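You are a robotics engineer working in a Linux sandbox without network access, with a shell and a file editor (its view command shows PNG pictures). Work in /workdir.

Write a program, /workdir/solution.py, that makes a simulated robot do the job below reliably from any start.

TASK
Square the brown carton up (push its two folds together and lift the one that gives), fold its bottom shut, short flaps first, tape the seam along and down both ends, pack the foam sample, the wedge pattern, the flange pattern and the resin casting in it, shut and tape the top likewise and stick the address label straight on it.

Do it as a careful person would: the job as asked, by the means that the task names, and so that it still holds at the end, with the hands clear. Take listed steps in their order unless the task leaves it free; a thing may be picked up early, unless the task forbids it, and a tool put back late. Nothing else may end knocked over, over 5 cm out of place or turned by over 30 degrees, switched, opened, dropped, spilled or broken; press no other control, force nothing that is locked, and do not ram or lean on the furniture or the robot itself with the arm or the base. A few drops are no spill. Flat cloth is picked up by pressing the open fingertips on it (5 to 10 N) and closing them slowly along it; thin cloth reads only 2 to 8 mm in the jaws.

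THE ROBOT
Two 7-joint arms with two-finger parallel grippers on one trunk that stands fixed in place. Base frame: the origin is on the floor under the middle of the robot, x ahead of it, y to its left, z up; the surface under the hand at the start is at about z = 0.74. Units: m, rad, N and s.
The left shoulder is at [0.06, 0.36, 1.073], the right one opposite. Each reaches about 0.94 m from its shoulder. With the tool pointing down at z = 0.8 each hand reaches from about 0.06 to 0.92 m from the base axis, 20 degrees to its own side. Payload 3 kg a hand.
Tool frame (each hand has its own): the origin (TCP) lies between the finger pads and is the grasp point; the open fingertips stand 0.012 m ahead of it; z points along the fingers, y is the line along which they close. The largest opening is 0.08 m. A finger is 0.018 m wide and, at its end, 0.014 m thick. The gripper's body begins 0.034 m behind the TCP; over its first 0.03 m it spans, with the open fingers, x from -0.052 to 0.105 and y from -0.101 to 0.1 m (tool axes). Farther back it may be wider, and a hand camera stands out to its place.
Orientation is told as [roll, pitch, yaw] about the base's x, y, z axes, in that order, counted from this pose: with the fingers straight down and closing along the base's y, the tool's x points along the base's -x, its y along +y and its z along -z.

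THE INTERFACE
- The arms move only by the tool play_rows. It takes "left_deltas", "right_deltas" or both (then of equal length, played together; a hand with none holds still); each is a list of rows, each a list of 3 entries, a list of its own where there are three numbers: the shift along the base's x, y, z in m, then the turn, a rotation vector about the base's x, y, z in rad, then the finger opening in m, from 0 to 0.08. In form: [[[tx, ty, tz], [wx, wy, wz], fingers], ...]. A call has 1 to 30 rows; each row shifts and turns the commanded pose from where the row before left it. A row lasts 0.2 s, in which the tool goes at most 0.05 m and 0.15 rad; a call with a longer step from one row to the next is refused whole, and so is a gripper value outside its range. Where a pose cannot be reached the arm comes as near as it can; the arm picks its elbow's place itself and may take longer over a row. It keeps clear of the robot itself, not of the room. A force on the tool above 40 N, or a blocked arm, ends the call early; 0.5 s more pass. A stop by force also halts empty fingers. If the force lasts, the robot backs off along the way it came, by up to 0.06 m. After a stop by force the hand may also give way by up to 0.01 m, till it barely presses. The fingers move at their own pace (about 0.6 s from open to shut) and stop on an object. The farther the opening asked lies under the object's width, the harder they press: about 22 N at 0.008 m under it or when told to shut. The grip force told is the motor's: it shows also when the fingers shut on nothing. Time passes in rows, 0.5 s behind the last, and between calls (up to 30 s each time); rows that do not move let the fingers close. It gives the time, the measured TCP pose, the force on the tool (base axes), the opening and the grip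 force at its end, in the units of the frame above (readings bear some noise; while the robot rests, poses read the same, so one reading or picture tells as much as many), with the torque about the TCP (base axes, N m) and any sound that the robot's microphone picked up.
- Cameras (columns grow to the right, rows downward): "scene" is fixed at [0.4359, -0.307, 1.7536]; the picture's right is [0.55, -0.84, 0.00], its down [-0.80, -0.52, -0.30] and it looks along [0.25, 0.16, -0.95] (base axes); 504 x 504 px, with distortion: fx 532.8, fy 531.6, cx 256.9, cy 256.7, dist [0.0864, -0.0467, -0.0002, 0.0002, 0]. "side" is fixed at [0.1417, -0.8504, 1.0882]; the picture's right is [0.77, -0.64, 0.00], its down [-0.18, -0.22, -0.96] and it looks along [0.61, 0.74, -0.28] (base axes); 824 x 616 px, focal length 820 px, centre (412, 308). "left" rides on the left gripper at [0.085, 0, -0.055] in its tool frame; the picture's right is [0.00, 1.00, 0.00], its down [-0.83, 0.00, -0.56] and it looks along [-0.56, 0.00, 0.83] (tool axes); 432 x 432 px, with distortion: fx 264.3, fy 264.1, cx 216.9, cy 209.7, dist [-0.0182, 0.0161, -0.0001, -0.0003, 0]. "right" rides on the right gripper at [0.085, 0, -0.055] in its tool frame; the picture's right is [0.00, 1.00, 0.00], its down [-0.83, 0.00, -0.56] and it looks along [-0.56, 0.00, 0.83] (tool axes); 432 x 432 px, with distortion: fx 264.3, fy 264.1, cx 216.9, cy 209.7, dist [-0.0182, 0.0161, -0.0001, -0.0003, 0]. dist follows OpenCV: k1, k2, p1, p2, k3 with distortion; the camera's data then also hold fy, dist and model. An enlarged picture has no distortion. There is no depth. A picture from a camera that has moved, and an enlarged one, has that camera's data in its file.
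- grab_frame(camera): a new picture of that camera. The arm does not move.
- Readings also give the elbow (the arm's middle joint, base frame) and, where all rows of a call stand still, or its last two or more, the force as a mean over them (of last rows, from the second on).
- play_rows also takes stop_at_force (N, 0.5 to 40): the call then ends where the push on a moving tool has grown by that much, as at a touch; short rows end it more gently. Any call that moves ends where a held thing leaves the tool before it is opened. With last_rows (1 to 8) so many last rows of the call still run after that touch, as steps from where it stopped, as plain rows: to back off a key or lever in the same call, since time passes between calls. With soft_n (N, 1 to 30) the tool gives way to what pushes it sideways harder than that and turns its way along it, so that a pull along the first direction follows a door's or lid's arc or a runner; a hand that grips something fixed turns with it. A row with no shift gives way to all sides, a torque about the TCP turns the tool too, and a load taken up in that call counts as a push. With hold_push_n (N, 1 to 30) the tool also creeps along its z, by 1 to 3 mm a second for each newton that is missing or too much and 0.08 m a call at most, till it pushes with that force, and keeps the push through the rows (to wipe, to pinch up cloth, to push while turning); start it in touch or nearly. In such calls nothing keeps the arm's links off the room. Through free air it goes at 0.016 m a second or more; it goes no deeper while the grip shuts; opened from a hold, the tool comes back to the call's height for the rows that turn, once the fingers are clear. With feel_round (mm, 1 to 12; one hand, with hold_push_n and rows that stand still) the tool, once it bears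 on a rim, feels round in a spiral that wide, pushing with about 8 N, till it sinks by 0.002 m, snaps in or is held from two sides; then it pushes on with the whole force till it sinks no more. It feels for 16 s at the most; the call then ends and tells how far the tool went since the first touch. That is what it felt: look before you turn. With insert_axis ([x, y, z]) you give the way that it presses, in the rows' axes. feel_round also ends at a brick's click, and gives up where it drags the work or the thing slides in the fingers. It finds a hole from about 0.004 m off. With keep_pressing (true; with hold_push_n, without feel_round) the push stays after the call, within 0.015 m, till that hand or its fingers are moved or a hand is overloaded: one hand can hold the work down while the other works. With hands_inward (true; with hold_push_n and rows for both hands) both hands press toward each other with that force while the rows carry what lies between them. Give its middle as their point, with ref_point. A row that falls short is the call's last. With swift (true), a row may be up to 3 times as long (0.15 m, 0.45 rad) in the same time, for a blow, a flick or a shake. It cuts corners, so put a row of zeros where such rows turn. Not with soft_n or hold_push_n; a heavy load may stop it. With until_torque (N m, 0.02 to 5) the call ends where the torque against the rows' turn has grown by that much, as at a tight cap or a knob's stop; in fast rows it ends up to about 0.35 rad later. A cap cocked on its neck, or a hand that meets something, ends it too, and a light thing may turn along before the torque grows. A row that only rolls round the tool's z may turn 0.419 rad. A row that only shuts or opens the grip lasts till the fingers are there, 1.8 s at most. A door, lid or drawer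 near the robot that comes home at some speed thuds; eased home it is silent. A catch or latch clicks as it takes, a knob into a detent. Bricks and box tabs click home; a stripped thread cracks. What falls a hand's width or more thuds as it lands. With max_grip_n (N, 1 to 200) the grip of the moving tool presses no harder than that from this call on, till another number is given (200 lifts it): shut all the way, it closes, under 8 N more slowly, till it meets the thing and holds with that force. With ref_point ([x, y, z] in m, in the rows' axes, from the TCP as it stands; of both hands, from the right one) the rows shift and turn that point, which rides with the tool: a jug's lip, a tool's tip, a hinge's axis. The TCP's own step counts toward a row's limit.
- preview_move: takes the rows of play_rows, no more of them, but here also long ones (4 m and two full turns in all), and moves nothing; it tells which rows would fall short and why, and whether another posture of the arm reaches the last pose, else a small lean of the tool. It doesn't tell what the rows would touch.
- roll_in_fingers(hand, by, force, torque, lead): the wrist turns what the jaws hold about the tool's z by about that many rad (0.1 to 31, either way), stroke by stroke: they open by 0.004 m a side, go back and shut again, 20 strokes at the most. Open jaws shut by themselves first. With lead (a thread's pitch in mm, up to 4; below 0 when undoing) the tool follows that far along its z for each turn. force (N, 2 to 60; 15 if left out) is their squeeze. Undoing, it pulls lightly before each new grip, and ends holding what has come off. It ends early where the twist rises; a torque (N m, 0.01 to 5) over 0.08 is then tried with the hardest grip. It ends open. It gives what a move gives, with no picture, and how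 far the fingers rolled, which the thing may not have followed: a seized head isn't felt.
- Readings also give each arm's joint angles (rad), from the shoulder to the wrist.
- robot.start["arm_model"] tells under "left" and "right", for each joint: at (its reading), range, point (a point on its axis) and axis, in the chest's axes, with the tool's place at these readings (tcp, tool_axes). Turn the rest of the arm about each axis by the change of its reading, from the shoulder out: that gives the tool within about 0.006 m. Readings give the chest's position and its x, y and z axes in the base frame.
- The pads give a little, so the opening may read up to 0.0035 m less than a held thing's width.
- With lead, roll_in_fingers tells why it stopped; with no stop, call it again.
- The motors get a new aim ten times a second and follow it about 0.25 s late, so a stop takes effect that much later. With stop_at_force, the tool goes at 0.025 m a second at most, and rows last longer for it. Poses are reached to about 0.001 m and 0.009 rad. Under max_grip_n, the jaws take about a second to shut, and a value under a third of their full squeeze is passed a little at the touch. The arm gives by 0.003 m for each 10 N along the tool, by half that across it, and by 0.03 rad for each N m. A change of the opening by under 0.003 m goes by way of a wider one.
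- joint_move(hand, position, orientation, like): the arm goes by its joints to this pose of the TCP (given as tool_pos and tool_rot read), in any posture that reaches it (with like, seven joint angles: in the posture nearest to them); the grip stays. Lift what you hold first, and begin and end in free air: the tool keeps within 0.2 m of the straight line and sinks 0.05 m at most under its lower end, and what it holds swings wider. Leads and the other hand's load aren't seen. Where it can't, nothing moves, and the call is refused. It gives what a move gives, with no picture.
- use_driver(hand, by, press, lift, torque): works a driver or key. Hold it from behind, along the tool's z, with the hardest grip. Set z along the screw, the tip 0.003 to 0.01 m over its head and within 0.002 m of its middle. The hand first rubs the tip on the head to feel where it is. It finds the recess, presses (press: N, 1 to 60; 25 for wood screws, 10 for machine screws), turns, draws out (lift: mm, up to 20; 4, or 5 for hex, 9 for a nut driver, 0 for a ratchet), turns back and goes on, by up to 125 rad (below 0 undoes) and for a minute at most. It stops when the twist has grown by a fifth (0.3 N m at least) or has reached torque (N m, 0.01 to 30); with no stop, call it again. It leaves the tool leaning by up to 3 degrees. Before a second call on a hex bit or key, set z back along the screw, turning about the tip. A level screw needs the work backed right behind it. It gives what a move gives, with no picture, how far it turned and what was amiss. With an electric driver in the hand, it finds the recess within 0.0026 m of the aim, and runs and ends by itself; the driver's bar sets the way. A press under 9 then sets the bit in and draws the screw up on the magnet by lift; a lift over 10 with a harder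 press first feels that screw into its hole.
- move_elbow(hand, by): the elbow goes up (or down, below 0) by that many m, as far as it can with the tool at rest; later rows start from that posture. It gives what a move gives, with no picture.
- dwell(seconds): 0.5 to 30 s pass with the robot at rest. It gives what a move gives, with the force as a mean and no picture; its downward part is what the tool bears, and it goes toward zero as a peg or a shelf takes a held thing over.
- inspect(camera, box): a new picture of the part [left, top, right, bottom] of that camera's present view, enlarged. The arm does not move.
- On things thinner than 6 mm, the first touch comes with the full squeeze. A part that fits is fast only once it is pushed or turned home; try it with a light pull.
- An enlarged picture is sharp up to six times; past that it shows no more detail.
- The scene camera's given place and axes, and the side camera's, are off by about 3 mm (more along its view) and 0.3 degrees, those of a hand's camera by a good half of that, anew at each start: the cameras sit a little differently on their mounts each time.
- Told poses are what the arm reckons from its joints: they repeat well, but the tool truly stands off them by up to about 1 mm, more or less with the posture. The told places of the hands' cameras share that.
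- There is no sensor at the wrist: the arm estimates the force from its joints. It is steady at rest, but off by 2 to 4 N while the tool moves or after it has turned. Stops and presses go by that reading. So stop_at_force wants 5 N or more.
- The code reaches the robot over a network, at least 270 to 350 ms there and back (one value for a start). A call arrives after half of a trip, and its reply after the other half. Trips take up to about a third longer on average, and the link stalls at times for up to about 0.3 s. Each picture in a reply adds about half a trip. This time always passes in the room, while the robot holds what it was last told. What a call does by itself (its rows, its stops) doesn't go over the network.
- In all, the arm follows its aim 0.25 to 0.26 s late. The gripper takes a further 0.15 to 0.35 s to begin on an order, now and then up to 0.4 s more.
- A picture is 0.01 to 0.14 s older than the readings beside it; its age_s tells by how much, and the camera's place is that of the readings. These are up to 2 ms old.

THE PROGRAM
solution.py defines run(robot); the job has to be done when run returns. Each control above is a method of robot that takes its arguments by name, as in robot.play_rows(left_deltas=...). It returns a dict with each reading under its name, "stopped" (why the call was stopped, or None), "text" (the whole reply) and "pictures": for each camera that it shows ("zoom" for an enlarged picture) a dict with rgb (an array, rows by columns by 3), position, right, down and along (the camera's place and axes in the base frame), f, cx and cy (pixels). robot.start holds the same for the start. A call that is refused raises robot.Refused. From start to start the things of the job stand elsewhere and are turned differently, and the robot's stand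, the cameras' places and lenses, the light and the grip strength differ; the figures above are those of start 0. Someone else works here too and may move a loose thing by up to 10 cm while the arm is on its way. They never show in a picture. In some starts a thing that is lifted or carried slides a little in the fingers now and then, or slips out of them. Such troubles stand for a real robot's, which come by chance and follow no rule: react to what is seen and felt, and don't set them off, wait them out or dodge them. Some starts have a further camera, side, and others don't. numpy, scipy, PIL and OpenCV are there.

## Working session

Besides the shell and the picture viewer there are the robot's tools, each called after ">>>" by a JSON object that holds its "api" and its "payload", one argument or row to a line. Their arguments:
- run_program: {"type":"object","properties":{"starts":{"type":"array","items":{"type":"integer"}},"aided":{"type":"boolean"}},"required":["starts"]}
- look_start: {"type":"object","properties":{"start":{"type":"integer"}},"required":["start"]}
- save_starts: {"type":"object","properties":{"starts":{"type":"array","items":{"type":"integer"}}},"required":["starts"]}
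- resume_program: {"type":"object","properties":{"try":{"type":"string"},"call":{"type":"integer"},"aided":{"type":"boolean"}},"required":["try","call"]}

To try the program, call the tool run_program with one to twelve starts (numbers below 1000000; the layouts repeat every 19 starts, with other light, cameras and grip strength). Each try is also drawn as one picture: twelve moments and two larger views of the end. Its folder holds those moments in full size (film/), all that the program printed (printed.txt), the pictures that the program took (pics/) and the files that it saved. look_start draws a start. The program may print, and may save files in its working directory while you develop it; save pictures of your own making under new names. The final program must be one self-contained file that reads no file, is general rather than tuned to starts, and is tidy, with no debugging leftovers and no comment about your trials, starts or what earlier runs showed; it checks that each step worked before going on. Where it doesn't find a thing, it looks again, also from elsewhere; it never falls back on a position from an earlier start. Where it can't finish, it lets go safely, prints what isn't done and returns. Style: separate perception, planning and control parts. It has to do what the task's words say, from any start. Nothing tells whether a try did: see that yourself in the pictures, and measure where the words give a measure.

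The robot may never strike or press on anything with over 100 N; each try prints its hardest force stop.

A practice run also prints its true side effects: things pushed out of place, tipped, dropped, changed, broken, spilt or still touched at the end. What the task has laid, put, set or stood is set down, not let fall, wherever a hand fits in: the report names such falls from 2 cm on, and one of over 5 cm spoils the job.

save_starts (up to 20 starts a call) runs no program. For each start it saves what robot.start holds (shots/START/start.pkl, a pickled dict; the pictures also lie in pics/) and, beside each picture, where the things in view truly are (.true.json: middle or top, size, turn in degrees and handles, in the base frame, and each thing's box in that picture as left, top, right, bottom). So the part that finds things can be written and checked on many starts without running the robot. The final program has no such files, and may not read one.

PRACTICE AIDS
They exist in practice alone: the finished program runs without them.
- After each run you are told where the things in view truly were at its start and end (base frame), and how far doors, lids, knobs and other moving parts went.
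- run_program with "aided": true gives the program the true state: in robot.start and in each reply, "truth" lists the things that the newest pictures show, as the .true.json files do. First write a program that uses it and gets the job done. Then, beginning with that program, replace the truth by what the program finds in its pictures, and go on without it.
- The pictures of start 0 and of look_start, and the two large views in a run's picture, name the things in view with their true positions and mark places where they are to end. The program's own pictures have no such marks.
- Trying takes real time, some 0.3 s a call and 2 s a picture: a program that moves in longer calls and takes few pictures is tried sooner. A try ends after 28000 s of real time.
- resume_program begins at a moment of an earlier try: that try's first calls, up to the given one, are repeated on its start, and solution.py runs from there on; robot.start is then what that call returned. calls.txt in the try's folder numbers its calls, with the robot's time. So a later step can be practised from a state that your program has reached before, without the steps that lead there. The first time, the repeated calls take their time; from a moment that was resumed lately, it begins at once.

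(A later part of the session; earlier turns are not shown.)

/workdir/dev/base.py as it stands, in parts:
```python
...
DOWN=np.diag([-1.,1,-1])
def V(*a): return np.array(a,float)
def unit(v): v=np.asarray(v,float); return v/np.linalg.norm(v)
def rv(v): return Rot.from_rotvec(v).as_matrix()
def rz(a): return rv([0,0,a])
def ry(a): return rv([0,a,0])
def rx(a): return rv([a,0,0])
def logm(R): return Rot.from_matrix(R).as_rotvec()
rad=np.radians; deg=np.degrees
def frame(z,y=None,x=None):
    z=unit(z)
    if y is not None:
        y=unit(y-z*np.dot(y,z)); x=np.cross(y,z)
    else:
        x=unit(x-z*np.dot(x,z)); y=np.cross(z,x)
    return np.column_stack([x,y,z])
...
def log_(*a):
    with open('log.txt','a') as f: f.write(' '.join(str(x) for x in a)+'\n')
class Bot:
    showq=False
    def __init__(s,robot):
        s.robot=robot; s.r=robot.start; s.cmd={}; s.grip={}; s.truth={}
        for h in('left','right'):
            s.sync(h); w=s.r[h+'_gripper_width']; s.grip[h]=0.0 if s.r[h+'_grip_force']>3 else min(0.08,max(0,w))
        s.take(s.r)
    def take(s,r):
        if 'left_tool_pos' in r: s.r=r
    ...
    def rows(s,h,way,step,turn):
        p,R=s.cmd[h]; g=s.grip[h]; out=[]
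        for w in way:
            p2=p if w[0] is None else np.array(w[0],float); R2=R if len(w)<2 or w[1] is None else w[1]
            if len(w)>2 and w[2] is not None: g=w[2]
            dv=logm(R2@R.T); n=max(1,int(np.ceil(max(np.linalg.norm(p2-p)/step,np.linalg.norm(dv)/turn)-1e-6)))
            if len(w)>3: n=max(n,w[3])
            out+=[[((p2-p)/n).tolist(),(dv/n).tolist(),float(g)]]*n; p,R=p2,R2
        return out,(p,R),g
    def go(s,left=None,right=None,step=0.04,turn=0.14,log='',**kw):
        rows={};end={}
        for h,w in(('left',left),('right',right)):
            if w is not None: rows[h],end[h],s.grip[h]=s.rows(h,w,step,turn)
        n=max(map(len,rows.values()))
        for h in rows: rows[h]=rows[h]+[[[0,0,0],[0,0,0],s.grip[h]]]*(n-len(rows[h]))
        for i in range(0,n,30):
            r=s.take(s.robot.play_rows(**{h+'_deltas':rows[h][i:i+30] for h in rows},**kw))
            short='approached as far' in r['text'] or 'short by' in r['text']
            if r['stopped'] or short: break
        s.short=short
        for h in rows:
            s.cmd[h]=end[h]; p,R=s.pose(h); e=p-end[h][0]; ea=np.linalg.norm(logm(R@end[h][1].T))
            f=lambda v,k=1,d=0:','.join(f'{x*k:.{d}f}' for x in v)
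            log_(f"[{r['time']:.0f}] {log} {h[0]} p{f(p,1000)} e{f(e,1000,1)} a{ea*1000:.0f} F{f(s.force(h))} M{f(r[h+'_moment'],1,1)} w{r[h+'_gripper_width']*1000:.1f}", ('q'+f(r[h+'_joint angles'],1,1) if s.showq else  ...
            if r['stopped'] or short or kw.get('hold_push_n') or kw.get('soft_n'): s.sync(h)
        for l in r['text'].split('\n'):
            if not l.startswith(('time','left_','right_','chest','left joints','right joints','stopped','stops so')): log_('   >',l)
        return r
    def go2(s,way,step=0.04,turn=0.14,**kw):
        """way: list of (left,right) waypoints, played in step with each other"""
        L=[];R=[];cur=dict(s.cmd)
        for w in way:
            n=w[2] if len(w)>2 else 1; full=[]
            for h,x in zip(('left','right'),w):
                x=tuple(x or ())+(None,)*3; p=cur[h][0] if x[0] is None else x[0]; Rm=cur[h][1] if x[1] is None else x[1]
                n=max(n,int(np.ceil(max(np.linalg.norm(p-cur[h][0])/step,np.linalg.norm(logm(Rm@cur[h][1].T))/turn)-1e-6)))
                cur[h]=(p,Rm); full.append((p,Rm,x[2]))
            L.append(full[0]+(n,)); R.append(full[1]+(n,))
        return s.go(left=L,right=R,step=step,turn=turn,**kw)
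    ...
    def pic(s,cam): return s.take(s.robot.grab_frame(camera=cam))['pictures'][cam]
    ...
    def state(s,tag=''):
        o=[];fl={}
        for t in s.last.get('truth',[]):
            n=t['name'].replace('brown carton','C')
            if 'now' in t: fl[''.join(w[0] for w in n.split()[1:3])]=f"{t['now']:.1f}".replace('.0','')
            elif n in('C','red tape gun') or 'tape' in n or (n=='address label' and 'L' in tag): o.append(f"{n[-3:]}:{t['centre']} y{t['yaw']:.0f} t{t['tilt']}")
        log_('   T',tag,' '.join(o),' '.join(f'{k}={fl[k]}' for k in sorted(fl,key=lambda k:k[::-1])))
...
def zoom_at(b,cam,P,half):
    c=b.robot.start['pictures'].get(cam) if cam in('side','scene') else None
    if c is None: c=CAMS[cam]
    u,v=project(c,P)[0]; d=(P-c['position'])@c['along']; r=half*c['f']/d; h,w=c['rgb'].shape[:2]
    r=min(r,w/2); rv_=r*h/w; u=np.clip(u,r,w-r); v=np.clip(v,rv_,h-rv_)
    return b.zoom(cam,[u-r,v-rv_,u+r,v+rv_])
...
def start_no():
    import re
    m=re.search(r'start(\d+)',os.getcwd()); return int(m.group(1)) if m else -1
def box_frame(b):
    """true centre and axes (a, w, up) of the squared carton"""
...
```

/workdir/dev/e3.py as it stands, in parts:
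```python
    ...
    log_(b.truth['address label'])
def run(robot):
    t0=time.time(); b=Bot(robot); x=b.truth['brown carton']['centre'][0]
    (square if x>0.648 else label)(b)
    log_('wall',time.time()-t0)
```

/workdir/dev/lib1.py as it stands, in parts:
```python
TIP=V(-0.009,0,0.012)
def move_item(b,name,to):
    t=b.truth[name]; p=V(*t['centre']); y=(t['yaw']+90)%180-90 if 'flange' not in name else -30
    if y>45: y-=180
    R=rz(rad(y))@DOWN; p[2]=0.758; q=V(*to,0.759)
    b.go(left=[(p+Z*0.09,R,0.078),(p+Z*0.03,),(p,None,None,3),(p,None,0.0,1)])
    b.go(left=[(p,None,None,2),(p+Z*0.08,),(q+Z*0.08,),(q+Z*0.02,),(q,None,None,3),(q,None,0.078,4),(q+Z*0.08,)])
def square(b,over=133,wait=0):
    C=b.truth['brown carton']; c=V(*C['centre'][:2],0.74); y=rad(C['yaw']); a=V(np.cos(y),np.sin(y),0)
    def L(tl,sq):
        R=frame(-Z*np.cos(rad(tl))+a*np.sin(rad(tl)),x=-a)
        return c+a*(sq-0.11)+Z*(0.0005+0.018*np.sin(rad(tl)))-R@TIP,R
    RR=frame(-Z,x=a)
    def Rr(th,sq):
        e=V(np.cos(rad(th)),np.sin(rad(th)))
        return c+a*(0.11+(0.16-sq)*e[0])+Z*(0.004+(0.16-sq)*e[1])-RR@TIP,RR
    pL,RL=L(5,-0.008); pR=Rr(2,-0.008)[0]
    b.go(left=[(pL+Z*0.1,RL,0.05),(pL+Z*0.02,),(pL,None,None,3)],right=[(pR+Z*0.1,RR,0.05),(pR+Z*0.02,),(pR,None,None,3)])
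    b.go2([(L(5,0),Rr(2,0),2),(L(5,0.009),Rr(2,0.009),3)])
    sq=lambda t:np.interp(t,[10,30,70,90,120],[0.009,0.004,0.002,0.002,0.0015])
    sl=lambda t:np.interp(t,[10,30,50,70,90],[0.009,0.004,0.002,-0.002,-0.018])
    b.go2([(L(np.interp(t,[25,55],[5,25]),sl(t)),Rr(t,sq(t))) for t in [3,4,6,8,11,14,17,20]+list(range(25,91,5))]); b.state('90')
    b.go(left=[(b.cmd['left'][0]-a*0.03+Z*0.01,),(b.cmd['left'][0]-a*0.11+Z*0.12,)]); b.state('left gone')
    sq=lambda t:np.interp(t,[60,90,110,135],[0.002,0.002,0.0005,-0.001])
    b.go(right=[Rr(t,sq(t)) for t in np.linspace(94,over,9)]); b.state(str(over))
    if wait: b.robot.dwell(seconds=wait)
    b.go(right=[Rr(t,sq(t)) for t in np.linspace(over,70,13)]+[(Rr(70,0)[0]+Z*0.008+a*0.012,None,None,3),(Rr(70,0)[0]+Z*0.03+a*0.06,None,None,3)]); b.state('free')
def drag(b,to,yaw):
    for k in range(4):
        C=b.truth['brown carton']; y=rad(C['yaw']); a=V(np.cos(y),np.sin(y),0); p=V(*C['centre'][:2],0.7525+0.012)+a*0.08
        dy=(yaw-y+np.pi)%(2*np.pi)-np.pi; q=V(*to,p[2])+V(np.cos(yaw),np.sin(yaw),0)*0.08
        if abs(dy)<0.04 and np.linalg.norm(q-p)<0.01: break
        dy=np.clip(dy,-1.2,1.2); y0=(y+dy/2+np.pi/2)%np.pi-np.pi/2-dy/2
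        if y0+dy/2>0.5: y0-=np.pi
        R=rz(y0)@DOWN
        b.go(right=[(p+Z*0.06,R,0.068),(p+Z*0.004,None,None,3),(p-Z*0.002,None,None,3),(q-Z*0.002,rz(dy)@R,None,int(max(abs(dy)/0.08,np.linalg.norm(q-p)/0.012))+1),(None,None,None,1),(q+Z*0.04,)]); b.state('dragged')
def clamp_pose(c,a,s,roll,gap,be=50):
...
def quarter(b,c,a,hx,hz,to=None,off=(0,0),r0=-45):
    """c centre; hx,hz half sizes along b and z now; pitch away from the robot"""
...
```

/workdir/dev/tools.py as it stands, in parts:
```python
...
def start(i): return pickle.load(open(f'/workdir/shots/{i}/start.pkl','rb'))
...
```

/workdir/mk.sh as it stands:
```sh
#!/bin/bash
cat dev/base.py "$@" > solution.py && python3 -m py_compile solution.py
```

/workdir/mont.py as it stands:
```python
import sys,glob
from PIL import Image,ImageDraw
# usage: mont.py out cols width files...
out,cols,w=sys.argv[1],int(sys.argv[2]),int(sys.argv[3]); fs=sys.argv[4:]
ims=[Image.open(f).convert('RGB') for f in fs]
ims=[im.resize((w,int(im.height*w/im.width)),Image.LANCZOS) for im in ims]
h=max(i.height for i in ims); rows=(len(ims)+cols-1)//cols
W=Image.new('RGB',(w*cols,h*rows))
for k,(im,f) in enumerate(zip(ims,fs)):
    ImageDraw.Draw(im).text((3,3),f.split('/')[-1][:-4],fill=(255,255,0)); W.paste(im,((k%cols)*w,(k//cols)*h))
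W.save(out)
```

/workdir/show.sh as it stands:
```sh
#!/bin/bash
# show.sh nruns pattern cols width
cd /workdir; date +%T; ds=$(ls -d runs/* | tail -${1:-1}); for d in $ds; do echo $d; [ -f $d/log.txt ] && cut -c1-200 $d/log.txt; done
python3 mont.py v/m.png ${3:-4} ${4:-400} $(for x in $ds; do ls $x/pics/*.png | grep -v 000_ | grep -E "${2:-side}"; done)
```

```bash
cd /workdir && cat runs/011_start12/log.txt | cut -c1-110;  cat runs/011_start3/log.txt | cut -c1-170 | tail -n +3; cat runs/011_start22/log.txt | grep ' T ' | cut -c1-150; python3 mont.py v/m.png 2 600 runs/011_start3/pics/*zoom*.png runs/011_start3/pics/0[0-9][1-9]*side*.png 2>/dev/null; ls runs/011_start3/pics
```

```text
[8]  r p619,-300,805 e-0.6,-0.3,0.2 a1 F2,-2,2 M0.3,0.4,-0.0 w68.0  
   T dragged C:[0.549, -0.31, 0.742] y16 t0 bb=0 fb=0.1 lb=0 rb=-0 bt=0 ft=0.1 lt=0 bw=178 lw=2
[16]  r p618,-301,804 e-2.5,-0.9,-0.4 a5 F3,-3,0 M0.3,0.6,-0.1 w68.0  
   T dragged C:[0.536, -0.294, 0.742] y5 t0 bb=0 fb=0.1 lb=0 rb=-0 bt=0 ft=0.1 rt=-0 bw=178 lw=2
[25]  r p618,-301,804 e-1.7,-1.4,-0.8 a2 F4,-3,2 M0.5,0.4,0.1 w68.0  
   T dragged C:[0.535, -0.275, 0.742] y-7 t0 bb=0 fb=0.1 lb=0 rb=-0 bt=0 ft=0.1 rt=-0 bw=178 lw=2
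[33]  r p618,-302,804 e-1.6,-2.0,-0.5 a2 F4,-3,2 M0.4,0.5,0.1 w68.0  
   T dragged C:[0.538, -0.255, 0.742] y-18 t0 bb=0 fb=0.1 lb=0 rb=-0 bt=0 ft=0.1 rt=-0 bw=178 lw=2
wall 42.115212202072144
[16]  r p599,-320,803 e-0.8,0.0,-1.5 a3 F-1,-1,2 M0.2,-0.1,-0.2 w68.0  
   T dragged C:[0.603, -0.239, 0.742] y-89 t0 bb=0 fb=0.1 lb=0 rb=0 bt=0 ft=0 bw=178 lw=2 rw=2
[20]  l p601,-111,772 e0.0,0.4,19.2 a4 F-2,0,5 M0.2,-0.4,-0.3 w49.8  
[20]  r p602,-413,828 e-5.5,113.0,66.6 a1726 F-2,-2,2 M0.4,-0.2,-0.2 w50.0  
   > right hand out of reach, approached as far as the arm can: row 11 (row 11: joint 7 at its end (1 is at the shoulder); short by 0.006 m and 0.087 rad)
[22]  l p601,-111,771 e-0.3,17.4,18.2 a4 F-2,1,5 M0.2,-0.3,-0.4 w49.8  
[22]  r p602,-413,830 e-5.6,95.5,68.5 a1717 F-3,-2,2 M0.2,-0.2,-0.2 w50.0  
   > right hand out of reach, approached as far as the arm can: row 1 (row 1: joint 7 at its end (1 is at the shoulder); short by 0.009 m and 0.122 rad)
[23]  l p602,-113,770 e1.0,-15.0,14.8 a352 F-1,0,6 M0.2,-0.4,-0.5 w49.8  
[23]  r p602,-414,830 e-3.0,-55.5,-84.3 a1717 F-3,-1,1 M0.2,-0.2,-0.2 w50.0  
   > right hand out of reach, approached as far as the arm can: row 1 (row 1: joint 7 at its end (1 is at the shoulder); short by 0.009 m and 0.14 rad)
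   T 90 C:[0.603, -0.239, 0.742] y-89 t0 bb=0 lb=0 rb=0 bt=0 lt=0 rt=-0 bw=178 lw=2 rw=2
[25]  l p599,-2,890 e-0.4,0.7,-0.4 a3 F-2,-1,4 M0.1,-0.4,-0.5 w49.8  
   T left gone C:[0.603, -0.239, 0.742] y-89 t0 bb=0 fb=0.1 rb=0 bt=0 ft=0 rt=-0 bw=178 lw=2 rw=2
[26]  r p602,-414,830 e-0.9,-165.3,-44.2 a1717 F-1,-2,2 M0.3,-0.1,-0.1 w50.0  
   > right hand out of reach, approached as far as the arm can: row 1 (row 1: joint 7 at its end (1 is at the shoulder); short by 0.008 m and 0.14 rad)
   T 133 C:[0.603, -0.239, 0.742] y-89 t0 bb=0 fb=0.1 rb=0 bt=0 ft=0 rt=-0 bw=178 lw=2 rw=2
[27]  r p602,-414,830 e-4.8,59.2,-106.9 a1717 F-1,-2,2 M0.2,-0.1,-0.2 w50.0  
   > right hand out of reach, approached as far as the arm can: row 1 (row 1: joint 7 at its end (1 is at the shoulder); short by 0.013 m and 0.14 rad)
   T free C:[0.603, -0.239, 0.742] y-89 t0 bb=0 fb=0.1 rb=0 bt=0 ft=0 rt=-0 bw=178 lw=2 rw=2
[ 0.6038 -0.3189  0.7465] [ 0.01 -1.    0.  ] [0. 0. 1.] [ 1.    0.01 -0.  ]
[29] clamp l p599,-13,894 e-3.3,181.4,59.5 a1007 F-2,0,5 M0.1,-0.4,-0.4 w49.8 q0.1,0.5,0.5,1.9,-0.2,0.6,-0.8 
[29] clamp r p602,-414,830 e-2.5,28.9,-4.0 a1664 F-2,-1,1 M0.1,-0.2,-0.1 w50.0 q1.2,1.5,-1.4,2.1,1.5,1.4,2.1 
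   > right hand out of reach, approached as far as the arm can: row 1 (row 1: joint 7 at its end (1 is at the shoulder); short by 0.01 m and 0.122 rad)
   T clamped C:[0.603, -0.239, 0.742] y-89 t0 bb=0 fb=0.1 rb=0 bt=0 ft=0 rt=-0 bw=178 lw=2 rw=2
[30] turned l p600,-28,890 e10.3,47.4,5.0 a1119 F-1,-2,5 M0.3,-0.2,-0.5 w49.8 q0.1,0.6,0.5,1.9,-0.3,0.5,-0.8 
[30] turned r p602,-414,830 e10.6,-89.4,-54.1 a2265 F-2,-2,0 M0.3,-0.2,-0.1 w50.0 q1.2,1.4,-1.4,2.1,1.5,1.4,2.1 
   > right hand out of reach, approached as far as the arm can: row 1 (row 1: joint 7 at its end (1 is at the shoulder); short by 0.004 m and 0.14 rad)
   T turned C:[0.603, -0.239, 0.742] y-89 t0 bb=0 fb=0.1 rb=0 bt=0 ft=0 rt=-0 bw=178 lw=2 rw=2
[31] down l p599,-31,889 e9.6,44.6,19.5 a1057 F-2,-1,7 M0.3,-0.3,-0.4 w49.8 q0.1,0.6,0.5,1.9,-0.2,0.5,-0.9 
[31] down r p602,-414,830 e10.6,-89.2,-38.7 a2265 F-3,-2,1 M0.3,-0.3,-0.1 w50.0 q1.2,1.4,-1.4,2.1,1.5,1.4,2.1 
   > right hand out of reach, approached as far as the arm can: row 1 (row 1: joint 7 at its end (1 is at the shoulder); short by 0.006 m and 0.14 rad)
   T down C:[0.603, -0.239, 0.742] y-89 t0 bb=0 fb=0.1 rb=0 bt=0 ft=0 rt=-0 bw=178 lw=2 rw=2
[32] free l p598,-33,888 e9.2,-1.7,-1.6 a993 F-2,-0,6 M0.3,-0.3,-0.4 w49.8 q0.1,0.6,0.6,1.9,-0.2,0.6,-0.9 
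[32] free r p602,-414,830 e10.0,-45.4,-58.7 a2265 F-4,-3,1 M0.4,-0.3,-0.1 w50.0 q1.2,1.4,-1.4,2.1,1.5,1.4,2.1 
   > right hand out of reach, approached as far as the arm can: row 1 (row 1: joint 7 at its end (1 is at the shoulder); short by 0.005 m and 0.14 rad)
   T free C:[0.603, -0.239, 0.742] y-89 t0 bb=0 fb=0.1 rb=0 bt=0 ft=0 rt=-0 bw=178 lw=2 rw=2
(array([ 0.6038, -0.3189,  0.7465]), array([ 0.01, -1.  ,  0.  ]), array([0., 0., 1.]), array([ 1.  ,  0.01, -0.  ]))
wall 37.28764462471008
   T dragged C:[0.607, -0.238, 0.742] y-90 t0 bb=0.1 fb=0.1 lb=0 rb=0 bt=0 ft=0 bw=178 lw=2 rw=2
   T 90 C:[0.605, -0.234, 0.742] y-90 t0 bb=0.1 lb=0 rb=0 bt=0 lt=0 rt=-0 bw=91.7 lw=88.3 rw=88.3
   T left gone C:[0.604, -0.166, 0.742] y-90 t0 bb=0.1 lb=-0 rb=0 bt=0 lt=0.7 rt=-0 bw=125 lw=55 rw=55
   T 133 C:[0.604, -0.166, 0.742] y-90 t0 bb=0.1 lb=0 rb=0 bt=-0 lt=0.7 rt=-0 bw=151.2 lw=28.8 rw=28.8
   T free C:[0.604, -0.166, 0.742] y-90 t0 bb=0.1 lb=0 rb=0 bt=-0 lt=0.7 rt=-0 bw=151.2 lw=28.8 rw=28.8
   T clamped C:[0.601, -0.12, 0.742] y-90 t0 fb=0.2 lb=0 rb=0 ft=0 lt=0.7 rt=-0 bw=162.8 lw=17.2 rw=17.2
   T turned C:[0.601, -0.12, 0.742] y-90 t0 bb=0.1 lb=0 rb=0 bt=-0 lt=0.7 rt=-0 bw=162.8 lw=17.2 rw=17.2
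   T down C:[0.601, -0.12, 0.742] y-90 t0 bb=0.1 lb=0 rb=0 bt=-0 lt=0.7 rt=-0 bw=162.8 lw=17.2 rw=17.2
   T free C:[0.601, -0.12, 0.742] y-90 t0 bb=0.1 lb=0 rb=0 bt=-0 lt=0.7 rt=-0 bw=162.8 lw=17.2 rw=17.2
000_left.json
000_left.png
000_right.json
000_right.png
000_scene.json
000_scene.png
000_side.json
000_side.png
013_zoom.json
013_zoom.png
019_zoom.json
019_zoom.png
```

```bash
cd /workdir
python3 - <<'E'
s=open('/workdir/dev/base.py').read()
s=s.replace("""            out+=[[((p2-p)/n)""","""            if np.linalg.norm(dv)>1.2:
                (y1,s1),(y2,s2)=split(h,R),split(h,R2); n=max(n,int(np.ceil((abs(y2-y1)+np.linalg.norm(s2-s1)*0.7)/turn)))
                Rs=[rz(y1+(y2-y1)*k)@rv(s1+(s2-s1)*k)@DOWN for k in np.linspace(0,1,n+1)]
                out+=[[((p2-p)/n).tolist(),logm(B@A.T).tolist(),float(g)] for A,B in zip(Rs,Rs[1:])]; p,R=p2,R2; continue
            out+=[[((p2-p)/n)""")
s=s.replace("_LOG=[]","""def split(h,R):
    q=Rot.from_matrix(R@DOWN).as_quat(); mid=rad(-65 if h=='left' else 50)
    y=(2*np.arctan2(q[2],q[3])-mid+np.pi)%(2*np.pi)-np.pi+mid
    return y,logm(rz(-y)@R@DOWN)""")
s=s.replace("log='',**kw):\n        rows={}","log='',soft=False,**kw):\n        rows={}")
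s=s.replace("        return r\n    def go2","        if (short or r['stopped']) and not soft and not kw.get('stop_at_force'): s.state('abort'); raise Abort()\n        return r\n    def go2")
s=s.replace("class Bot:","class Abort(Exception): pass\nclass Bot:")
s=s.replace("cur[h]=(p,Rm); full","n=max(n,int(np.ceil(1.3*np.linalg.norm(logm(Rm@cur[h][1].T))/turn)) if np.linalg.norm(logm(Rm@cur[h][1].T))>1.2 else 0)\n                cur[h]=(p,Rm); full")
s+='''
def run(robot):
    t0=time.time(); b=Bot(robot)
    try: main(b,start_no())
    except Abort: pass
    log_('wall',time.time()-t0)
def side(b,P,half=0.25):
    if 'side' in b.robot.start['pictures']: zoom_at(b,'side',P,half)
'''
open('/workdir/dev/base.py','w').write(s)
s=open('/workdir/dev/lib1.py').read()
i=s.index("def square"); j=s.index("def drag")
s=s[:i]+'''def square(b,over=132,wait=0,dzr=0,dzl=0):
    C=b.truth['brown carton']; c=V(*C['centre'][:2],0.74); y=rad(C['yaw']); a=V(np.cos(y),np.sin(y),0); bb=np.cross(Z,a)
    def L(tl,sq):
        R=frame(-Z*np.cos(rad(tl))+a*np.sin(rad(tl)),x=-a)
        return c+a*(sq-0.11)+Z*(0.001+dzl+0.018*np.sin(rad(tl)))-R@TIP,R
    RR=frame(-Z*np.cos(rad(15))-a*np.sin(rad(15)),x=-bb); g=0.018
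    def Rr(th,sq,dn=0):
        return c+a*(0.11+0.16*np.cos(rad(th))-sq)+Z*(0.0045+dzr+0.16*np.sin(rad(th))-dn)-RR@V(0,-g/2,0.012),RR
    pL,RL=L(5,-0.008); pR=Rr(2,-0.008)[0]
    b.go2([((pL+Z*0.1,RL,0.05),(pR+Z*0.1,RR,g)),((pL+Z*0.02,),(pR+Z*0.02,)),((pL,),(pR,),3)])
    b.go2([(L(5,0),Rr(2,0),2),(L(5,0.009),Rr(2,0.009),3)])
    sq=lambda t:np.interp(t,[10,30,70,90],[0.009,0.004,0.001,0.0])
    dn=lambda t:np.interp(t,[30,60,80,105,130],[0,0.002,0.004,0.004,0.002])
    sl=lambda t:np.interp(t,[10,30,50,70,90],[0.009,0.004,0.002,-0.002,-0.016])
    b.go2([(L(np.interp(t,[25,55],[5,25]),sl(t)),Rr(t,sq(t),dn(t))) for t in [3,4,6,8,11,14,17,20]+list(range(25,91,5))]); b.state('90')
    b.go(left=[(b.cmd['left'][0]-a*0.03+Z*0.01,),(b.cmd['left'][0]-a*0.12+Z*0.12,)]); b.state('left gone')
    if b.truth['brown carton left wall']['now']<75: raise Abort()
    b.go(right=[Rr(t,0,dn(t)) for t in np.linspace(94,over,9)]); b.state(str(over))
    if wait: b.robot.dwell(seconds=wait)
    b.go(right=[Rr(t,0,dn(t)*(t>75)) for t in np.linspace(over,68,13)]+[(Rr(64,0)[0]+Z*0.008+a*0.004,None,None,3),(Rr(64,0)[0]+Z*0.03+a*0.03,None,None,3)]); b.state('free')
    if b.truth['brown carton left wall']['now']<50: raise Abort()
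'''+s[j:]
s=s.replace("""        dy=np.clip(dy,-1.2,1.2); y0=(y+dy/2+np.pi/2)%np.pi-np.pi/2-dy/2
        if y0+dy/2>0.5: y0-=np.pi
        R=rz(y0)@DOWN""","""        dy=np.clip(dy,-0.3,0.3); R=rz((y+np.pi)%np.pi-np.pi/2)@DOWN; p=p+a*0.03; q=q+V(np.cos(yaw),np.sin(yaw),0)*0.03""").replace("R,0.068)","R,0.08)")
open('/workdir/dev/lib1.py','w').write(s)
E
cat > dev/e4.py <<'E'
def main(b,n):
    move_item(b,'flange pattern',(0.56,0.24)); drag(b,(0.60,-0.24),rad(-90))
    square(b,132,0 if n==3 else 12); c,a,w,up=box_frame(b); log_(c,a,w,up); c[2]=0.8235
    side(b,c,0.3); b.showq=True
    quarter(b,c,a,0.129,0.0835,to=V(0.58,-0.20,0),off=(0,0.01)); log_(box_frame(b))
    side(b,box_frame(b)[0],0.3)
E
./mk.sh dev/lib1.py dev/e4.py
```

```text
(no output)
```

>>> {"api": "run_program", "payload": {
  "starts": [3,22],
  "aided": true
}}

```text
start 3: the program ran to its end; ended at 54 s after 16 calls; force stops 0; side effects: none; picture: runs/012_start3/film.png
truly, at the start (base frame, m): brown carton middle [0.65, -0.22, 0.742], turned -90.0 degrees; foam sample middle [0.761, -0.072, 0.755], turned -11.0 degrees; brown carton inside top [0.608, -0.22, 0.823], turned -90.0 degrees; wedge pattern middle [0.612, 0.115, 0.753], turned -134.0 degrees; flange pattern middle [0.59, -0.012, 0.755], turned 66.0 degrees; resin casting middle [0.489, 0.086, 0.757], turned 122.0 degrees; address label middle [0.805, 0.04, 0.815], turned -90.0 degrees; brown carton back bottom flap middle [0.561, -0.38, 0.751], turned to 0.0 degrees (shut 90.0, open 0.0); brown carton right bottom flap middle [0.565, -0.41, 0.745], turned to -0.0 degrees (shut 90.0, open 0.0); brown carton back wall middle [0.65, -0.38, 0.751], turned to 178.0 degrees (shut 90.0, open 0.0);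 brown carton right wall middle [0.65, -0.41, 0.745], turned to 2.0 degrees (shut 90.0, open 0.0); brown carton front bottom flap middle [0.561, -0.22, 0.742], turned to 0.0 degrees (shut 90.0, open 0.0); brown carton left bottom flap middle [0.565, -0.19, 0.748], turned to 0.0 degrees (shut 90.0, open 0.0); brown carton back top flap middle [0.739, -0.38, 0.751], turned to 0.0 degrees (shut 90.0, open 0.0); brown carton right top flap middle [0.735, -0.41, 0.745], turned to -0.0 degrees (shut 90.0, open 0.0); brown carton left wall middle [0.65, -0.19, 0.748], turned to 2.0 degrees (shut 90.0, open 0.0)
truly, at the end (base frame, m): brown carton middle [0.496, -0.198, 0.869], turned -91.0 degrees; foam sample middle [0.761, -0.072, 0.755], turned -11.0 degrees; brown carton inside top [0.578, -0.2, 0.911], turned -91.0 degrees; wedge pattern middle [0.612, 0.115, 0.753], turned -134.0 degrees; flange pattern middle [0.56, 0.241, 0.755], turned 66.0 degrees; resin casting middle [0.489, 0.086, 0.757], turned 122.0 degrees; address label middle [0.805, 0.04, 0.815], turned -90.0 degrees; brown carton left wall middle [0.581, -0.089, 0.869], turned to 89.5 degrees (shut 90.0, open 0.0); brown carton right wall middle [0.576, -0.312, 0.869], turned to 89.5 degrees (shut 90.0, open 0.0); brown carton right bottom flap middle [0.576, -0.312, 0.954], turned to -0.0 degrees (shut 90.0, open 0.0); brown carton left bottom flap middle [0.581, -0.089, 0.954], turned to 0.0 degrees (shut 90.0, open 0.0); brown carton left top flap middle [0.581, -0.089, 0.784], turned to 0.0 degrees (shut 90.0, open 0.0); brown carton right top flap middle [0.576, -0.312, 0.784], turned to -0.0 degrees (shut 90.0, open 0.0); brown carton back wall middle [0.66, -0.203, 0.869], turned to 90.5 degrees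 (shut 90.0, open 0.0); brown carton back bottom flap middle [0.66, -0.203, 0.958], turned to 0.0 degrees (shut 90.0, open 0.0); brown carton front bottom flap middle [0.497, -0.198, 0.958], turned to 0.2 degrees (shut 90.0, open 0.0)
truly, parts that move: brown carton back bottom flap turns from 90 (shut) to 0 (open) degrees: 0 at the start, 0 to 0 on the way, 0 at the end; brown carton right bottom flap turns from 90 (shut) to 0 (open) degrees: -0 at the start, -0 to -0 on the way, -0 at the end; brown carton back wall turns from 90 (shut) to 0 (open) degrees: 178 at the start, 47.3 to 178 on the way, 90.5 at the end; brown carton right wall turns from 90 (shut) to 0 (open) degrees: 2 at the start, 2 to 132.7 on the way, 89.5 at the end; brown carton front bottom flap turns from 90 (shut) to 0 (open) degrees: 0 at the start, 0 to 0.2 on the way, 0.2 at the end; brown carton left bottom flap turns from 90 (shut) to 0 (open) degrees: 0 at the start, 0 to 0 on the way, 0 at the end; brown carton back top flap turns from 90 (shut) to 0 (open) degrees: 0 at the start, 0 to 0.3 on the way, 0.3 at the end; brown carton right top flap turns from 90 (shut) to 0 (open) degrees: -0 at the start, -0 to -0 on the way, -0 at the end

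start 22: the program ran to its end; ended at 65 s after 17 calls; force stops 0; side effects: none; picture: runs/012_start22/film.png
truly, at the start (base frame, m): brown carton middle [0.65, -0.22, 0.742], turned -90.0 degrees; foam sample middle [0.761, -0.072, 0.755], turned -11.0 degrees; brown carton inside top [0.608, -0.22, 0.823], turned -90.0 degrees; wedge pattern middle [0.612, 0.115, 0.753], turned -134.0 degrees; flange pattern middle [0.59, -0.012, 0.755], turned 66.0 degrees; resin casting middle [0.489, 0.086, 0.757], turned 122.0 degrees; address label middle [0.805, 0.04, 0.815], turned -90.0 degrees; brown carton back bottom flap middle [0.561, -0.38, 0.751], turned to 0.0 degrees (shut 90.0, open 0.0); brown carton front bottom flap middle [0.561, -0.22, 0.742], turned to 0.0 degrees (shut 90.0, open 0.0); brown carton left bottom flap middle [0.565, -0.19, 0.748], turned to 0.0 degrees (shut 90.0, open 0.0); brown carton right bottom flap middle [0.565, -0.41, 0.745], turned to -0.0 degrees (shut 90.0, open 0.0); brown carton back wall middle [0.65, -0.38, 0.751], turned to 178.0 degrees (shut 90.0, open 0.0); brown carton left wall middle [0.65, -0.19, 0.748], turned to 2.0 degrees (shut 90.0, open 0.0); brown carton right wall middle [0.65, -0.41, 0.745], turned to 2.0 degrees (shut 90.0, open 0.0); brown carton back top flap middle [0.739, -0.38, 0.751], turned to 0.0 degrees (shut 90.0, open 0.0); brown carton left top flap middle [0.735, -0.19, 0.748], turned to 0.0 degrees (shut 90.0, open 0.0)
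truly, at the end (base frame, m): brown carton middle [0.495, -0.198, 0.869], turned -91.0 degrees; foam sample middle [0.761, -0.072, 0.755], turned -11.0 degrees; brown carton inside top [0.577, -0.2, 0.911], turned -91.0 degrees; wedge pattern middle [0.612, 0.115, 0.753], turned -134.0 degrees; flange pattern middle [0.559, 0.24, 0.755], turned 66.0 degrees; resin casting middle [0.489, 0.086, 0.757], turned 122.0 degrees; address label middle [0.805, 0.04, 0.815], turned -90.0 degrees; brown carton left wall middle [0.579, -0.087, 0.869], turned to 90.4 degrees (shut 90.0, open 0.0); brown carton right wall middle [0.575, -0.311, 0.869], turned to 90.4 degrees (shut 90.0, open 0.0); brown carton left bottom flap middle [0.579, -0.087, 0.954], turned to -0.0 degrees (shut 90.0, open 0.0); brown carton right bottom flap middle [0.575, -0.311, 0.954], turned to -0.0 degrees (shut 90.0, open 0.0); brown carton left top flap middle [0.579, -0.087, 0.784], turned to -0.0 degrees (shut 90.0, open 0.0); brown carton right top flap middle [0.575, -0.311, 0.784], turned to -0.0 degrees (shut 90.0, open 0.0); brown carton back wall middle [0.659, -0.2, 0.869], turned to 89.6 degrees (shut 90.0, open 0.0); brown carton back bottom flap middle [0.659, -0.2, 0.958], turned to 0.0 degrees (shut 90.0, open 0.0); brown carton front bottom flap middle [0.495, -0.198, 0.958], turned to 0.1 degrees (shut 90.0, open 0.0)
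truly, parts that move: brown carton back bottom flap turns from 90 (shut) to 0 (open) degrees: 0 at the start, 0 to 0 on the way, 0 at the end; brown carton front bottom flap turns from 90 (shut) to 0 (open) degrees: 0 at the start, 0 to 0.1 on the way, 0.1 at the end; brown carton left bottom flap turns from 90 (shut) to 0 (open) degrees: 0 at the start, 0 to 0 on the way, -0 at the end; brown carton right bottom flap turns from 90 (shut) to 0 (open) degrees: -0 at the start, -0 to -0 on the way, -0 at the end; brown carton back wall turns from 90 (shut) to 0 (open) degrees: 178 at the start, 47.9 to 178 on the way, 89.6 at the end; brown carton left wall turns from 90 (shut) to 0 (open) degrees: 2 at the start, 2 to 132.1 on the way, 90.4 at the end; brown carton right wall turns from 90 (shut) to 0 (open) degrees: 2 at the start, 2 to 132.1 on the way, 90.4 at the end; brown carton back top flap turns from 90 (shut) to 0 (open) degrees: 0 at the start, 0 to 0.3 on the way, 0.3 at the end
```

```bash
cd /workdir && cat runs/012_start3/log.txt | cut -c1-150 | tail -n +3; cat runs/012_start22/log.txt | grep ' T ' | cut -c1-150; python3 mont.py v/m.png 2 600 runs/012_start3/pics/*zoom*.png
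```

```text
[15]  r p600,-350,804 e-0.4,-0.2,-0.7 a2 F-0,0,1 M0.0,-0.1,0.0 w80.0  
   T dragged C:[0.606, -0.239, 0.742] y-91 t0 bb=0 fb=0.1 rb=-0 bt=0 ft=0 rt=-0 bw=178 lw=2 rw=2
[19]  l p609,-111,753 e0.5,0.3,-0.6 a3 F-3,-0,10 M0.1,-0.4,-0.5 w49.5  
[19]  r p601,-512,764 e-0.4,-0.3,-0.3 a5 F-1,-0,4 M-0.1,-0.1,0.0 w18.0  
[22]  l p611,-120,753 e3.3,7.8,-1.0 a15 F-2,17,10 M0.3,-0.3,-0.6 w49.5  
[22]  r p602,-502,765 e-0.0,-7.7,1.3 a10 F-0,-15,2 M-0.3,-0.1,-0.0 w21.3  
[27]  l p610,-96,755 e1.6,3.7,-0.3 a14 F-3,7,8 M-0.1,-0.4,-0.4 w49.5  
[27]  r p604,-346,918 e0.3,-2.6,3.4 a4 F-2,-6,10 M-0.2,-0.1,-0.1 w18.2  
   T 90 C:[0.606, -0.232, 0.742] y-91 t0 bb=0 lb=0 rb=-0 bt=0 lt=0 rt=-0 bw=93.8 lw=86.2 rw=86.2
[30]  l p611,20,874 e0.8,0.0,-1.2 a4 F-2,-1,4 M0.3,-0.3,-0.3 w49.8  
   T left gone C:[0.606, -0.232, 0.742] y-91 t0 bb=0 lb=0 rb=-0 bt=0 lt=0 rt=-0 bw=92.9 lw=87.1 rw=87.1
[32]  r p605,-236,875 e-0.6,0.9,-0.7 a6 F-0,0,4 M-0.0,-0.1,0.1 w17.7  
   T 132 C:[0.605, -0.234, 0.742] y-91 t0 bb=0 lb=0 rb=-0 bt=0 lt=0 rt=-0 bw=47.3 lw=132.7 rw=132.7
[37]  r p601,-443,932 e-1.1,0.4,-0.2 a7 F-0,1,1 M-0.2,0.0,-0.1 w17.5  
   T free C:[0.605, -0.234, 0.742] y-91 t0 bb=0 lb=0 rb=-0 bt=0 lt=0 rt=-0 bw=111.6 lw=68.4 rw=68.4
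[ 0.6047 -0.2634  0.8181] [-0.01 -1.    0.  ] [0. 0. 1.] [ 1.   -0.01 -0.  ]
[46] clamp l p608,-133,835 e3.0,6.0,1.1 a9 F-6,16,12 M0.6,0.2,-0.6 w49.3 q0.0,1.2,0.8,1.9,-0.2,-0.5,-1.6 
[46] clamp r p602,-395,835 e-0.6,-7.1,1.3 a17 F4,-9,5 M0.1,0.0,-0.1 w50.5 q-1.0,0.6,0.7,2.2,1.4,0.7,-3.6 
   T clamped C:[0.607, -0.253, 0.742] y-90 t0 bb=0 lb=0 rb=-0 bt=0 lt=0 rt=-0 bw=97 lw=83 rw=83
[50] turned l p596,-72,883 e3.8,3.5,-1.6 a5 F-2,9,4 M0.5,-0.3,-0.2 w49.8 q-0.3,1.1,1.0,1.6,0.3,0.9,-1.0 
[50] turned r p588,-330,885 e-0.9,-4.9,0.3 a6 F-1,-9,3 M-0.4,-0.2,-0.0 w49.5 q-0.6,0.7,0.4,1.8,0.5,1.5,-1.6 
   T turned C:[0.497, -0.199, 0.882] y-92 t90 bb=0 lb=0 rb=-0 bt=0 lt=0 rt=-0 bw=89.2 lw=90.8 rw=90.8
[51] down l p596,-72,869 e4.0,3.9,0.3 a6 F-3,9,9 M0.3,-0.2,-0.2 w49.5 q-0.3,1.2,1.0,1.6,0.3,0.9,-1.0 
[51] down r p590,-330,871 e0.4,-4.9,1.8 a3 F-1,-7,9 M-0.6,-0.3,-0.1 w48.8 q-0.6,0.7,0.4,1.8,0.5,1.5,-1.6 
   T down C:[0.498, -0.2, 0.869] y-92 t90 bb=0 lb=0 rb=-0 bt=0.3 lt=0 rt=-0 bw=89.1 lw=90.9 rw=90.9
[53] free l p594,-32,888 e1.5,-0.7,-1.2 a4 F-2,-0,3 M0.3,-0.2,-0.3 w49.8 q-0.4,1.1,1.0,1.7,0.3,1.0,-1.0 
[53] free r p588,-368,889 e-1.0,0.2,0.1 a5 F-1,2,3 M-0.3,-0.1,0.1 w49.5 q-0.6,0.7,0.4,1.7,0.5,1.6,-1.6 
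   T free C:[0.496, -0.198, 0.869] y-91 t90 bb=0 fb=0.2 lb=0 rb=-0 lt=0 rt=-0 bw=90.5 lw=89.5 rw=89.5
(array([ 0.5777, -0.2001,  0.869 ]), array([-0.0175, -0.9998,  0.    ]), array([ 0.9998, -0.0175,  0.    ]), array([-0., -0., -1.]))
wall 129.40064692497253
   T dragged C:[0.606, -0.238, 0.742] y-91 t0 bb=0 fb=0.1 rb=-0 bt=0 ft=0 rt=-0 bw=178 lw=2 rw=2
   T 90 C:[0.606, -0.233, 0.743] y-91 t1 bb=0 lb=0 rb=-0 bt=0 lt=0 rt=-0 bw=91.7 lw=88.3 rw=88.3
   T left gone C:[0.606, -0.233, 0.742] y-91 t0 bb=0 lb=0 rb=-0 bt=0 lt=0 rt=-0 bw=91.8 lw=88.2 rw=88.2
   T 132 C:[0.606, -0.232, 0.742] y-91 t0 bb=0 lb=0 rb=-0 bt=0 lt=0 rt=-0 bw=47.9 lw=132.1 rw=132.1
   T free C:[0.606, -0.232, 0.742] y-91 t0 bb=0 lb=-0 rb=-0 bt=0 lt=-0 rt=-0 bw=110.6 lw=69.4 rw=69.4
   T clamped C:[0.607, -0.254, 0.742] y-90 t0 bb=0 lb=-0 rb=-0 bt=0 lt=-0 rt=-0 bw=93.1 lw=86.9 rw=86.9
   T turned C:[0.495, -0.198, 0.882] y-91 t90 bb=0 lb=-0 rb=-0 bt=0 lt=-0 rt=-0 bw=90.2 lw=89.8 rw=89.8
   T down C:[0.496, -0.198, 0.869] y-91 t90 bb=0 lb=-0 rb=-0 bt=0.3 lt=-0 rt=-0 bw=89.6 lw=90.5 rw=90.5
   T free C:[0.495, -0.198, 0.869] y-91 t90 bb=0 fb=0.1 lb=-0 rb=-0 lt=-0 rt=-0 bw=89.6 lw=90.4 rw=90.4
```

```bash
cd /workdir
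cat runs/012_start3/calls.txt | tail -4
cat > dev/lib2.py <<'E'
def touch(R,g,hinge,inward,phi,r,press=0.0,along=0.0):
    """tool place at which the fingertips just touch the outside of a flap folded by phi"""
    phi=rad(phi); d=Z*np.cos(phi)+inward*np.sin(phi); m=-inward*np.cos(phi)+Z*np.sin(phi)
    C=np.array([[x,y,0] for x in(-0.009,0.009) for y in(-g/2-0.014,g/2+0.014)])@R.T
    return hinge+d*r+m*(0.0035-press-(C@m).min())-R@V(0,0,0.012)+np.cross(Z,inward)*along
def stand(b):
    c,a,w,up=box_frame(b); a=a*np.sign(-a[1]); a=unit(a*V(1,1,0)); return c,a,np.cross(Z,a)
def tilted(inw,be): return frame(-Z*np.cos(rad(be))+inw*np.sin(rad(be)),x=-inw)
E
cat > dev/e5.py <<'E'
def main(b,n):
    b.pic('scene'); c,a,w=stand(b); log_(c,a,w)
    H={s:c-s*a*0.11+Z*0.044 for s in(1,-1)}
    def S(phi,r,be,press=0,up=0):
        return [(touch(tilted(s*a,be),0.0,H[s],s*a,phi,r,press)+Z*up,tilted(s*a,be),0.0) for s in(1,-1)]
    b.go2([S(0,0.04,55,-0.03),S(0,0.04,55,-0.003)]+[S(p,np.interp(p,[0,45,90],[0.04,0.036,0.024]),55) for p in range(0,46,9)]); b.state('45')
    b.go2([S(p,np.interp(p,[0,45,90],[0.04,0.036,0.024]),55) for p in range(54,91,9)]); b.state('90'); side(b,c+Z*0.05,0.2)
    b.go2([S(90,0.024,55,0.003)+[2]]); b.state('90+3')
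    b.go2([S(60,0.03,55)+[2],S(20,0.04,55)+[3],S(0,0.05,55,-0.05,0.05)]); b.state('free'); side(b,c+Z*0.05,0.2)
    R=rz(rad(90))@DOWN; Hn=c-w*0.08+Z*0.048
    Lg=lambda phi,press=0:(touch(R,0,Hn,w,phi,0.065,press),R)
    b.go(right=[(c-a*-0.2+Z*0.2,),(Lg(0,-0.02)[0]+Z*0.06,R),Lg(0,-0.02),Lg(0,0)],left=[(b.cmd['left'][0]-a*0.08+Z*0.05,)])
    for P in([8,16],[24,32],[40,50],[60,70],[80,90]):
        b.go(right=[Lg(p)+(None,2) for p in P]); b.state(str(P[-1]))
        if np.linalg.norm(box_frame(b)[0]-c)>0.025: break
    side(b,c+Z*0.05,0.2)
    b.go(right=[Lg(P[-1]*k) for k in(0.8,0.6,0.4,0.2,0)]+[(Lg(0)[0]+Z*0.08,)]); b.state('free'); side(b,c+Z*0.05,0.2)
E
./mk.sh dev/lib1.py dev/lib2.py dev/e5.py
```

```text
13 49.6 s play_rows
14 51.1 s play_rows
15 52.9 s play_rows
16 53.2 s inspect
```

>>> {"api": "resume_program", "payload": {
  "try": "012_start3",
  "call": 16,
  "aided": true
}}

```text
start 3: the program ran to its end; ended at 73 s after 9 calls; force stops 0; side effects: none; picture: runs/013_start3/film.png
truly, at the start (base frame, m): brown carton middle [0.65, -0.22, 0.742], turned -90.0 degrees; foam sample middle [0.761, -0.072, 0.755], turned -11.0 degrees; brown carton inside top [0.608, -0.22, 0.823], turned -90.0 degrees; wedge pattern middle [0.612, 0.115, 0.753], turned -134.0 degrees; flange pattern middle [0.59, -0.012, 0.755], turned 66.0 degrees; resin casting middle [0.489, 0.086, 0.757], turned 122.0 degrees; address label middle [0.805, 0.04, 0.815], turned -90.0 degrees; brown carton back bottom flap middle [0.561, -0.38, 0.751], turned to 0.0 degrees (shut 90.0, open 0.0); brown carton right bottom flap middle [0.565, -0.41, 0.745], turned to -0.0 degrees (shut 90.0, open 0.0); brown carton back wall middle [0.65, -0.38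, 0.751], turned to 178.0 degrees (shut 90.0, open 0.0); brown carton right wall middle [0.65, -0.41, 0.745], turned to 2.0 degrees (shut 90.0, open 0.0); brown carton front bottom flap middle [0.561, -0.22, 0.742], turned to 0.0 degrees (shut 90.0, open 0.0); brown carton left bottom flap middle [0.565, -0.19, 0.748], turned to 0.0 degrees (shut 90.0, open 0.0); brown carton back top flap middle [0.739, -0.38, 0.751], turned to 0.0 degrees (shut 90.0, open 0.0); brown carton right top flap middle [0.735, -0.41, 0.745], turned to -0.0 degrees (shut 90.0, open 0.0); brown carton left wall middle [0.65, -0.19, 0.748], turned to 2.0 degrees (shut 90.0, open 0.0)
truly, at the end (base frame, m): brown carton middle [0.534, -0.199, 0.869], turned -90.0 degrees; foam sample middle [0.761, -0.072, 0.755], turned -11.0 degrees; brown carton inside top [0.615, -0.199, 0.911], turned -90.0 degrees; wedge pattern middle [0.612, 0.115, 0.753], turned -134.0 degrees; flange pattern middle [0.56, 0.241, 0.755], turned 66.0 degrees; resin casting middle [0.489, 0.086, 0.757], turned 122.0 degrees; address label middle [0.805, 0.04, 0.815], turned -90.0 degrees; brown carton front bottom flap middle [0.534, -0.199, 0.958], turned to 0.3 degrees (shut 90.0, open 0.0); brown carton left bottom flap middle [0.614, -0.119, 0.943], turned to 42.7 degrees (shut 90.0, open 0.0); brown carton right bottom flap middle [0.617, -0.287, 0.943], turned to 43.1 degrees (shut 90.0, open 0.0); brown carton back bottom flap middle [0.697, -0.207, 0.958], turned to 0.0 degrees (shut 90.0, open 0.0); brown carton left wall middle [0.615, -0.091, 0.869], turned to 86.8 degrees (shut 90.0, open 0.0); brown carton right wall middle [0.615, -0.315, 0.869], turned to 86.8 degrees (shut 90.0, open 0.0); brown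 carton back wall middle [0.697, -0.207, 0.869], turned to 93.2 degrees (shut 90.0, open 0.0); brown carton front top flap middle [0.534, -0.199, 0.78], turned to 0.5 degrees (shut 90.0, open 0.0); brown carton left top flap middle [0.615, -0.091, 0.784], turned to 0.0 degrees (shut 90.0, open 0.0)
truly, parts that move: brown carton back bottom flap turns from 90 (shut) to 0 (open) degrees: 0 at the start, 0 to 0 on the way, 0 at the end; brown carton right bottom flap turns from 90 (shut) to 0 (open) degrees: -0 at the start, -0 to 87 on the way, 43.1 at the end; brown carton back wall turns from 90 (shut) to 0 (open) degrees: 178 at the start, 47.3 to 178 on the way, 93.2 at the end; brown carton right wall turns from 90 (shut) to 0 (open) degrees: 2 at the start, 2 to 132.7 on the way, 86.8 at the end; brown carton front bottom flap turns from 90 (shut) to 0 (open) degrees: 0 at the start, 0 to 0.3 on the way, 0.3 at the end; brown carton left bottom flap turns from 90 (shut) to 0 (open) degrees: 0 at the start, 0 to 86 on the way, 42.7 at the end; brown carton back top flap turns from 90 (shut) to 0 (open) degrees: 0 at the start, 0 to 0.3 on the way, 0.3 at the end; brown carton right top flap turns from 90 (shut) to 0 (open) degrees: -0 at the start, -0 to -0 on the way, -0 at the end
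```

```bash
cd /workdir && ls -d runs/* | tail -1; ./show.sh 1 zoom 2 600 | cut -c1-150
```

```text
runs/013_start3
05:50:10
runs/013_start3
[ 0.5777 -0.2001  0.869 ] [-0.0175 -0.9998  0.    ] [ 0.9998 -0.0175  0.    ]
[57]  l p581,-99,952 e2.0,2.8,2.9 a10 F-1,8,11 M0.4,-0.1,-0.3 w0.0  
[57]  r p577,-301,952 e1.0,-3.1,2.9 a6 F-1,-6,10 M-0.3,-0.1,0.0 w0.0  
   T 45 C:[0.498, -0.198, 0.869] y-91 t90 bb=0 fb=0.2 lb=37.3 rb=38.1 lt=0 rt=-0 bw=90.8 lw=89.2 rw=89.2
[59]  l p580,-106,935 e0.2,-2.0,4.5 a13 F-2,-3,15 M0.4,-0.2,-0.2 w0.0  
[59]  r p576,-294,935 e0.3,1.9,3.9 a5 F-1,4,13 M-0.3,-0.1,-0.0 w0.0  
   T 90 C:[0.497, -0.198, 0.869] y-91 t90 bb=0 fb=0.2 lb=77.6 rb=77.2 lt=0 rt=-0 bw=90.8 lw=89.2 rw=89.2
[60]  l p579,-106,932 e0.0,-1.5,3.8 a11 F-2,-3,14 M0.4,-0.2,-0.2 w0.0  
[60]  r p576,-294,930 e0.3,1.7,2.6 a3 F1,5,11 M-0.3,-0.0,0.0 w0.0  
   T 90+3 C:[0.497, -0.198, 0.869] y-91 t90 bb=0 fb=0.2 lb=86 rb=87 lt=0 rt=-0 bw=90.8 lw=89.2 rw=89.2
[63]  l p581,-22,1019 e0.2,-0.2,-0.6 a7 F-2,0,3 M0.4,-0.2,-0.3 w0.0  
[63]  r p574,-379,1020 e-0.1,-0.4,-0.3 a4 F-1,2,1 M-0.3,-0.1,-0.1 w0.0  
   T free C:[0.497, -0.198, 0.869] y-91 t90 bb=0 fb=0.2 lb=42.7 rb=43.2 lt=0 rt=-0 bw=90.9 lw=89.1 rw=89.1
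[66]  l p582,58,1070 e0.1,0.1,0.0 a8 F-2,-0,4 M0.5,-0.1,-0.3 w0.0  
[66]  r p479,-198,994 e-0.8,0.1,0.0 a4 F-0,1,0 M-0.1,-0.1,0.0 w0.0  
[68]  r p499,-199,997 e-0.3,-0.1,0.6 a6 F0,2,0 M-0.2,-0.1,0.1 w0.0  
   T 16 C:[0.514, -0.198, 0.869] y-89 t90 bb=0 fb=0.2 lb=42.7 rb=43.2 ft=0.7 lt=0 bw=93.3 lw=86.7 rw=86.7
[70]  r p519,-199,993 e-0.2,-0.2,0.5 a6 F-1,2,1 M-0.2,-0.1,0.1 w0.0  
   T 32 C:[0.534, -0.199, 0.869] y-90 t90 bb=0 fb=0.3 lb=42.7 rb=43.1 ft=0.5 lt=0 bw=93.3 lw=86.7 rw=86.7
[72]  r p481,-199,1074 e0.8,-0.3,-0.4 a3 F-1,3,1 M-0.3,-0.2,0.0 w0.0  
   T free C:[0.534, -0.199, 0.869] y-90 t90 bb=0 fb=0.3 lb=42.7 rb=43.1 ft=0.5 lt=0 bw=93.2 lw=86.8 rw=86.8
wall 53.26875066757202
```

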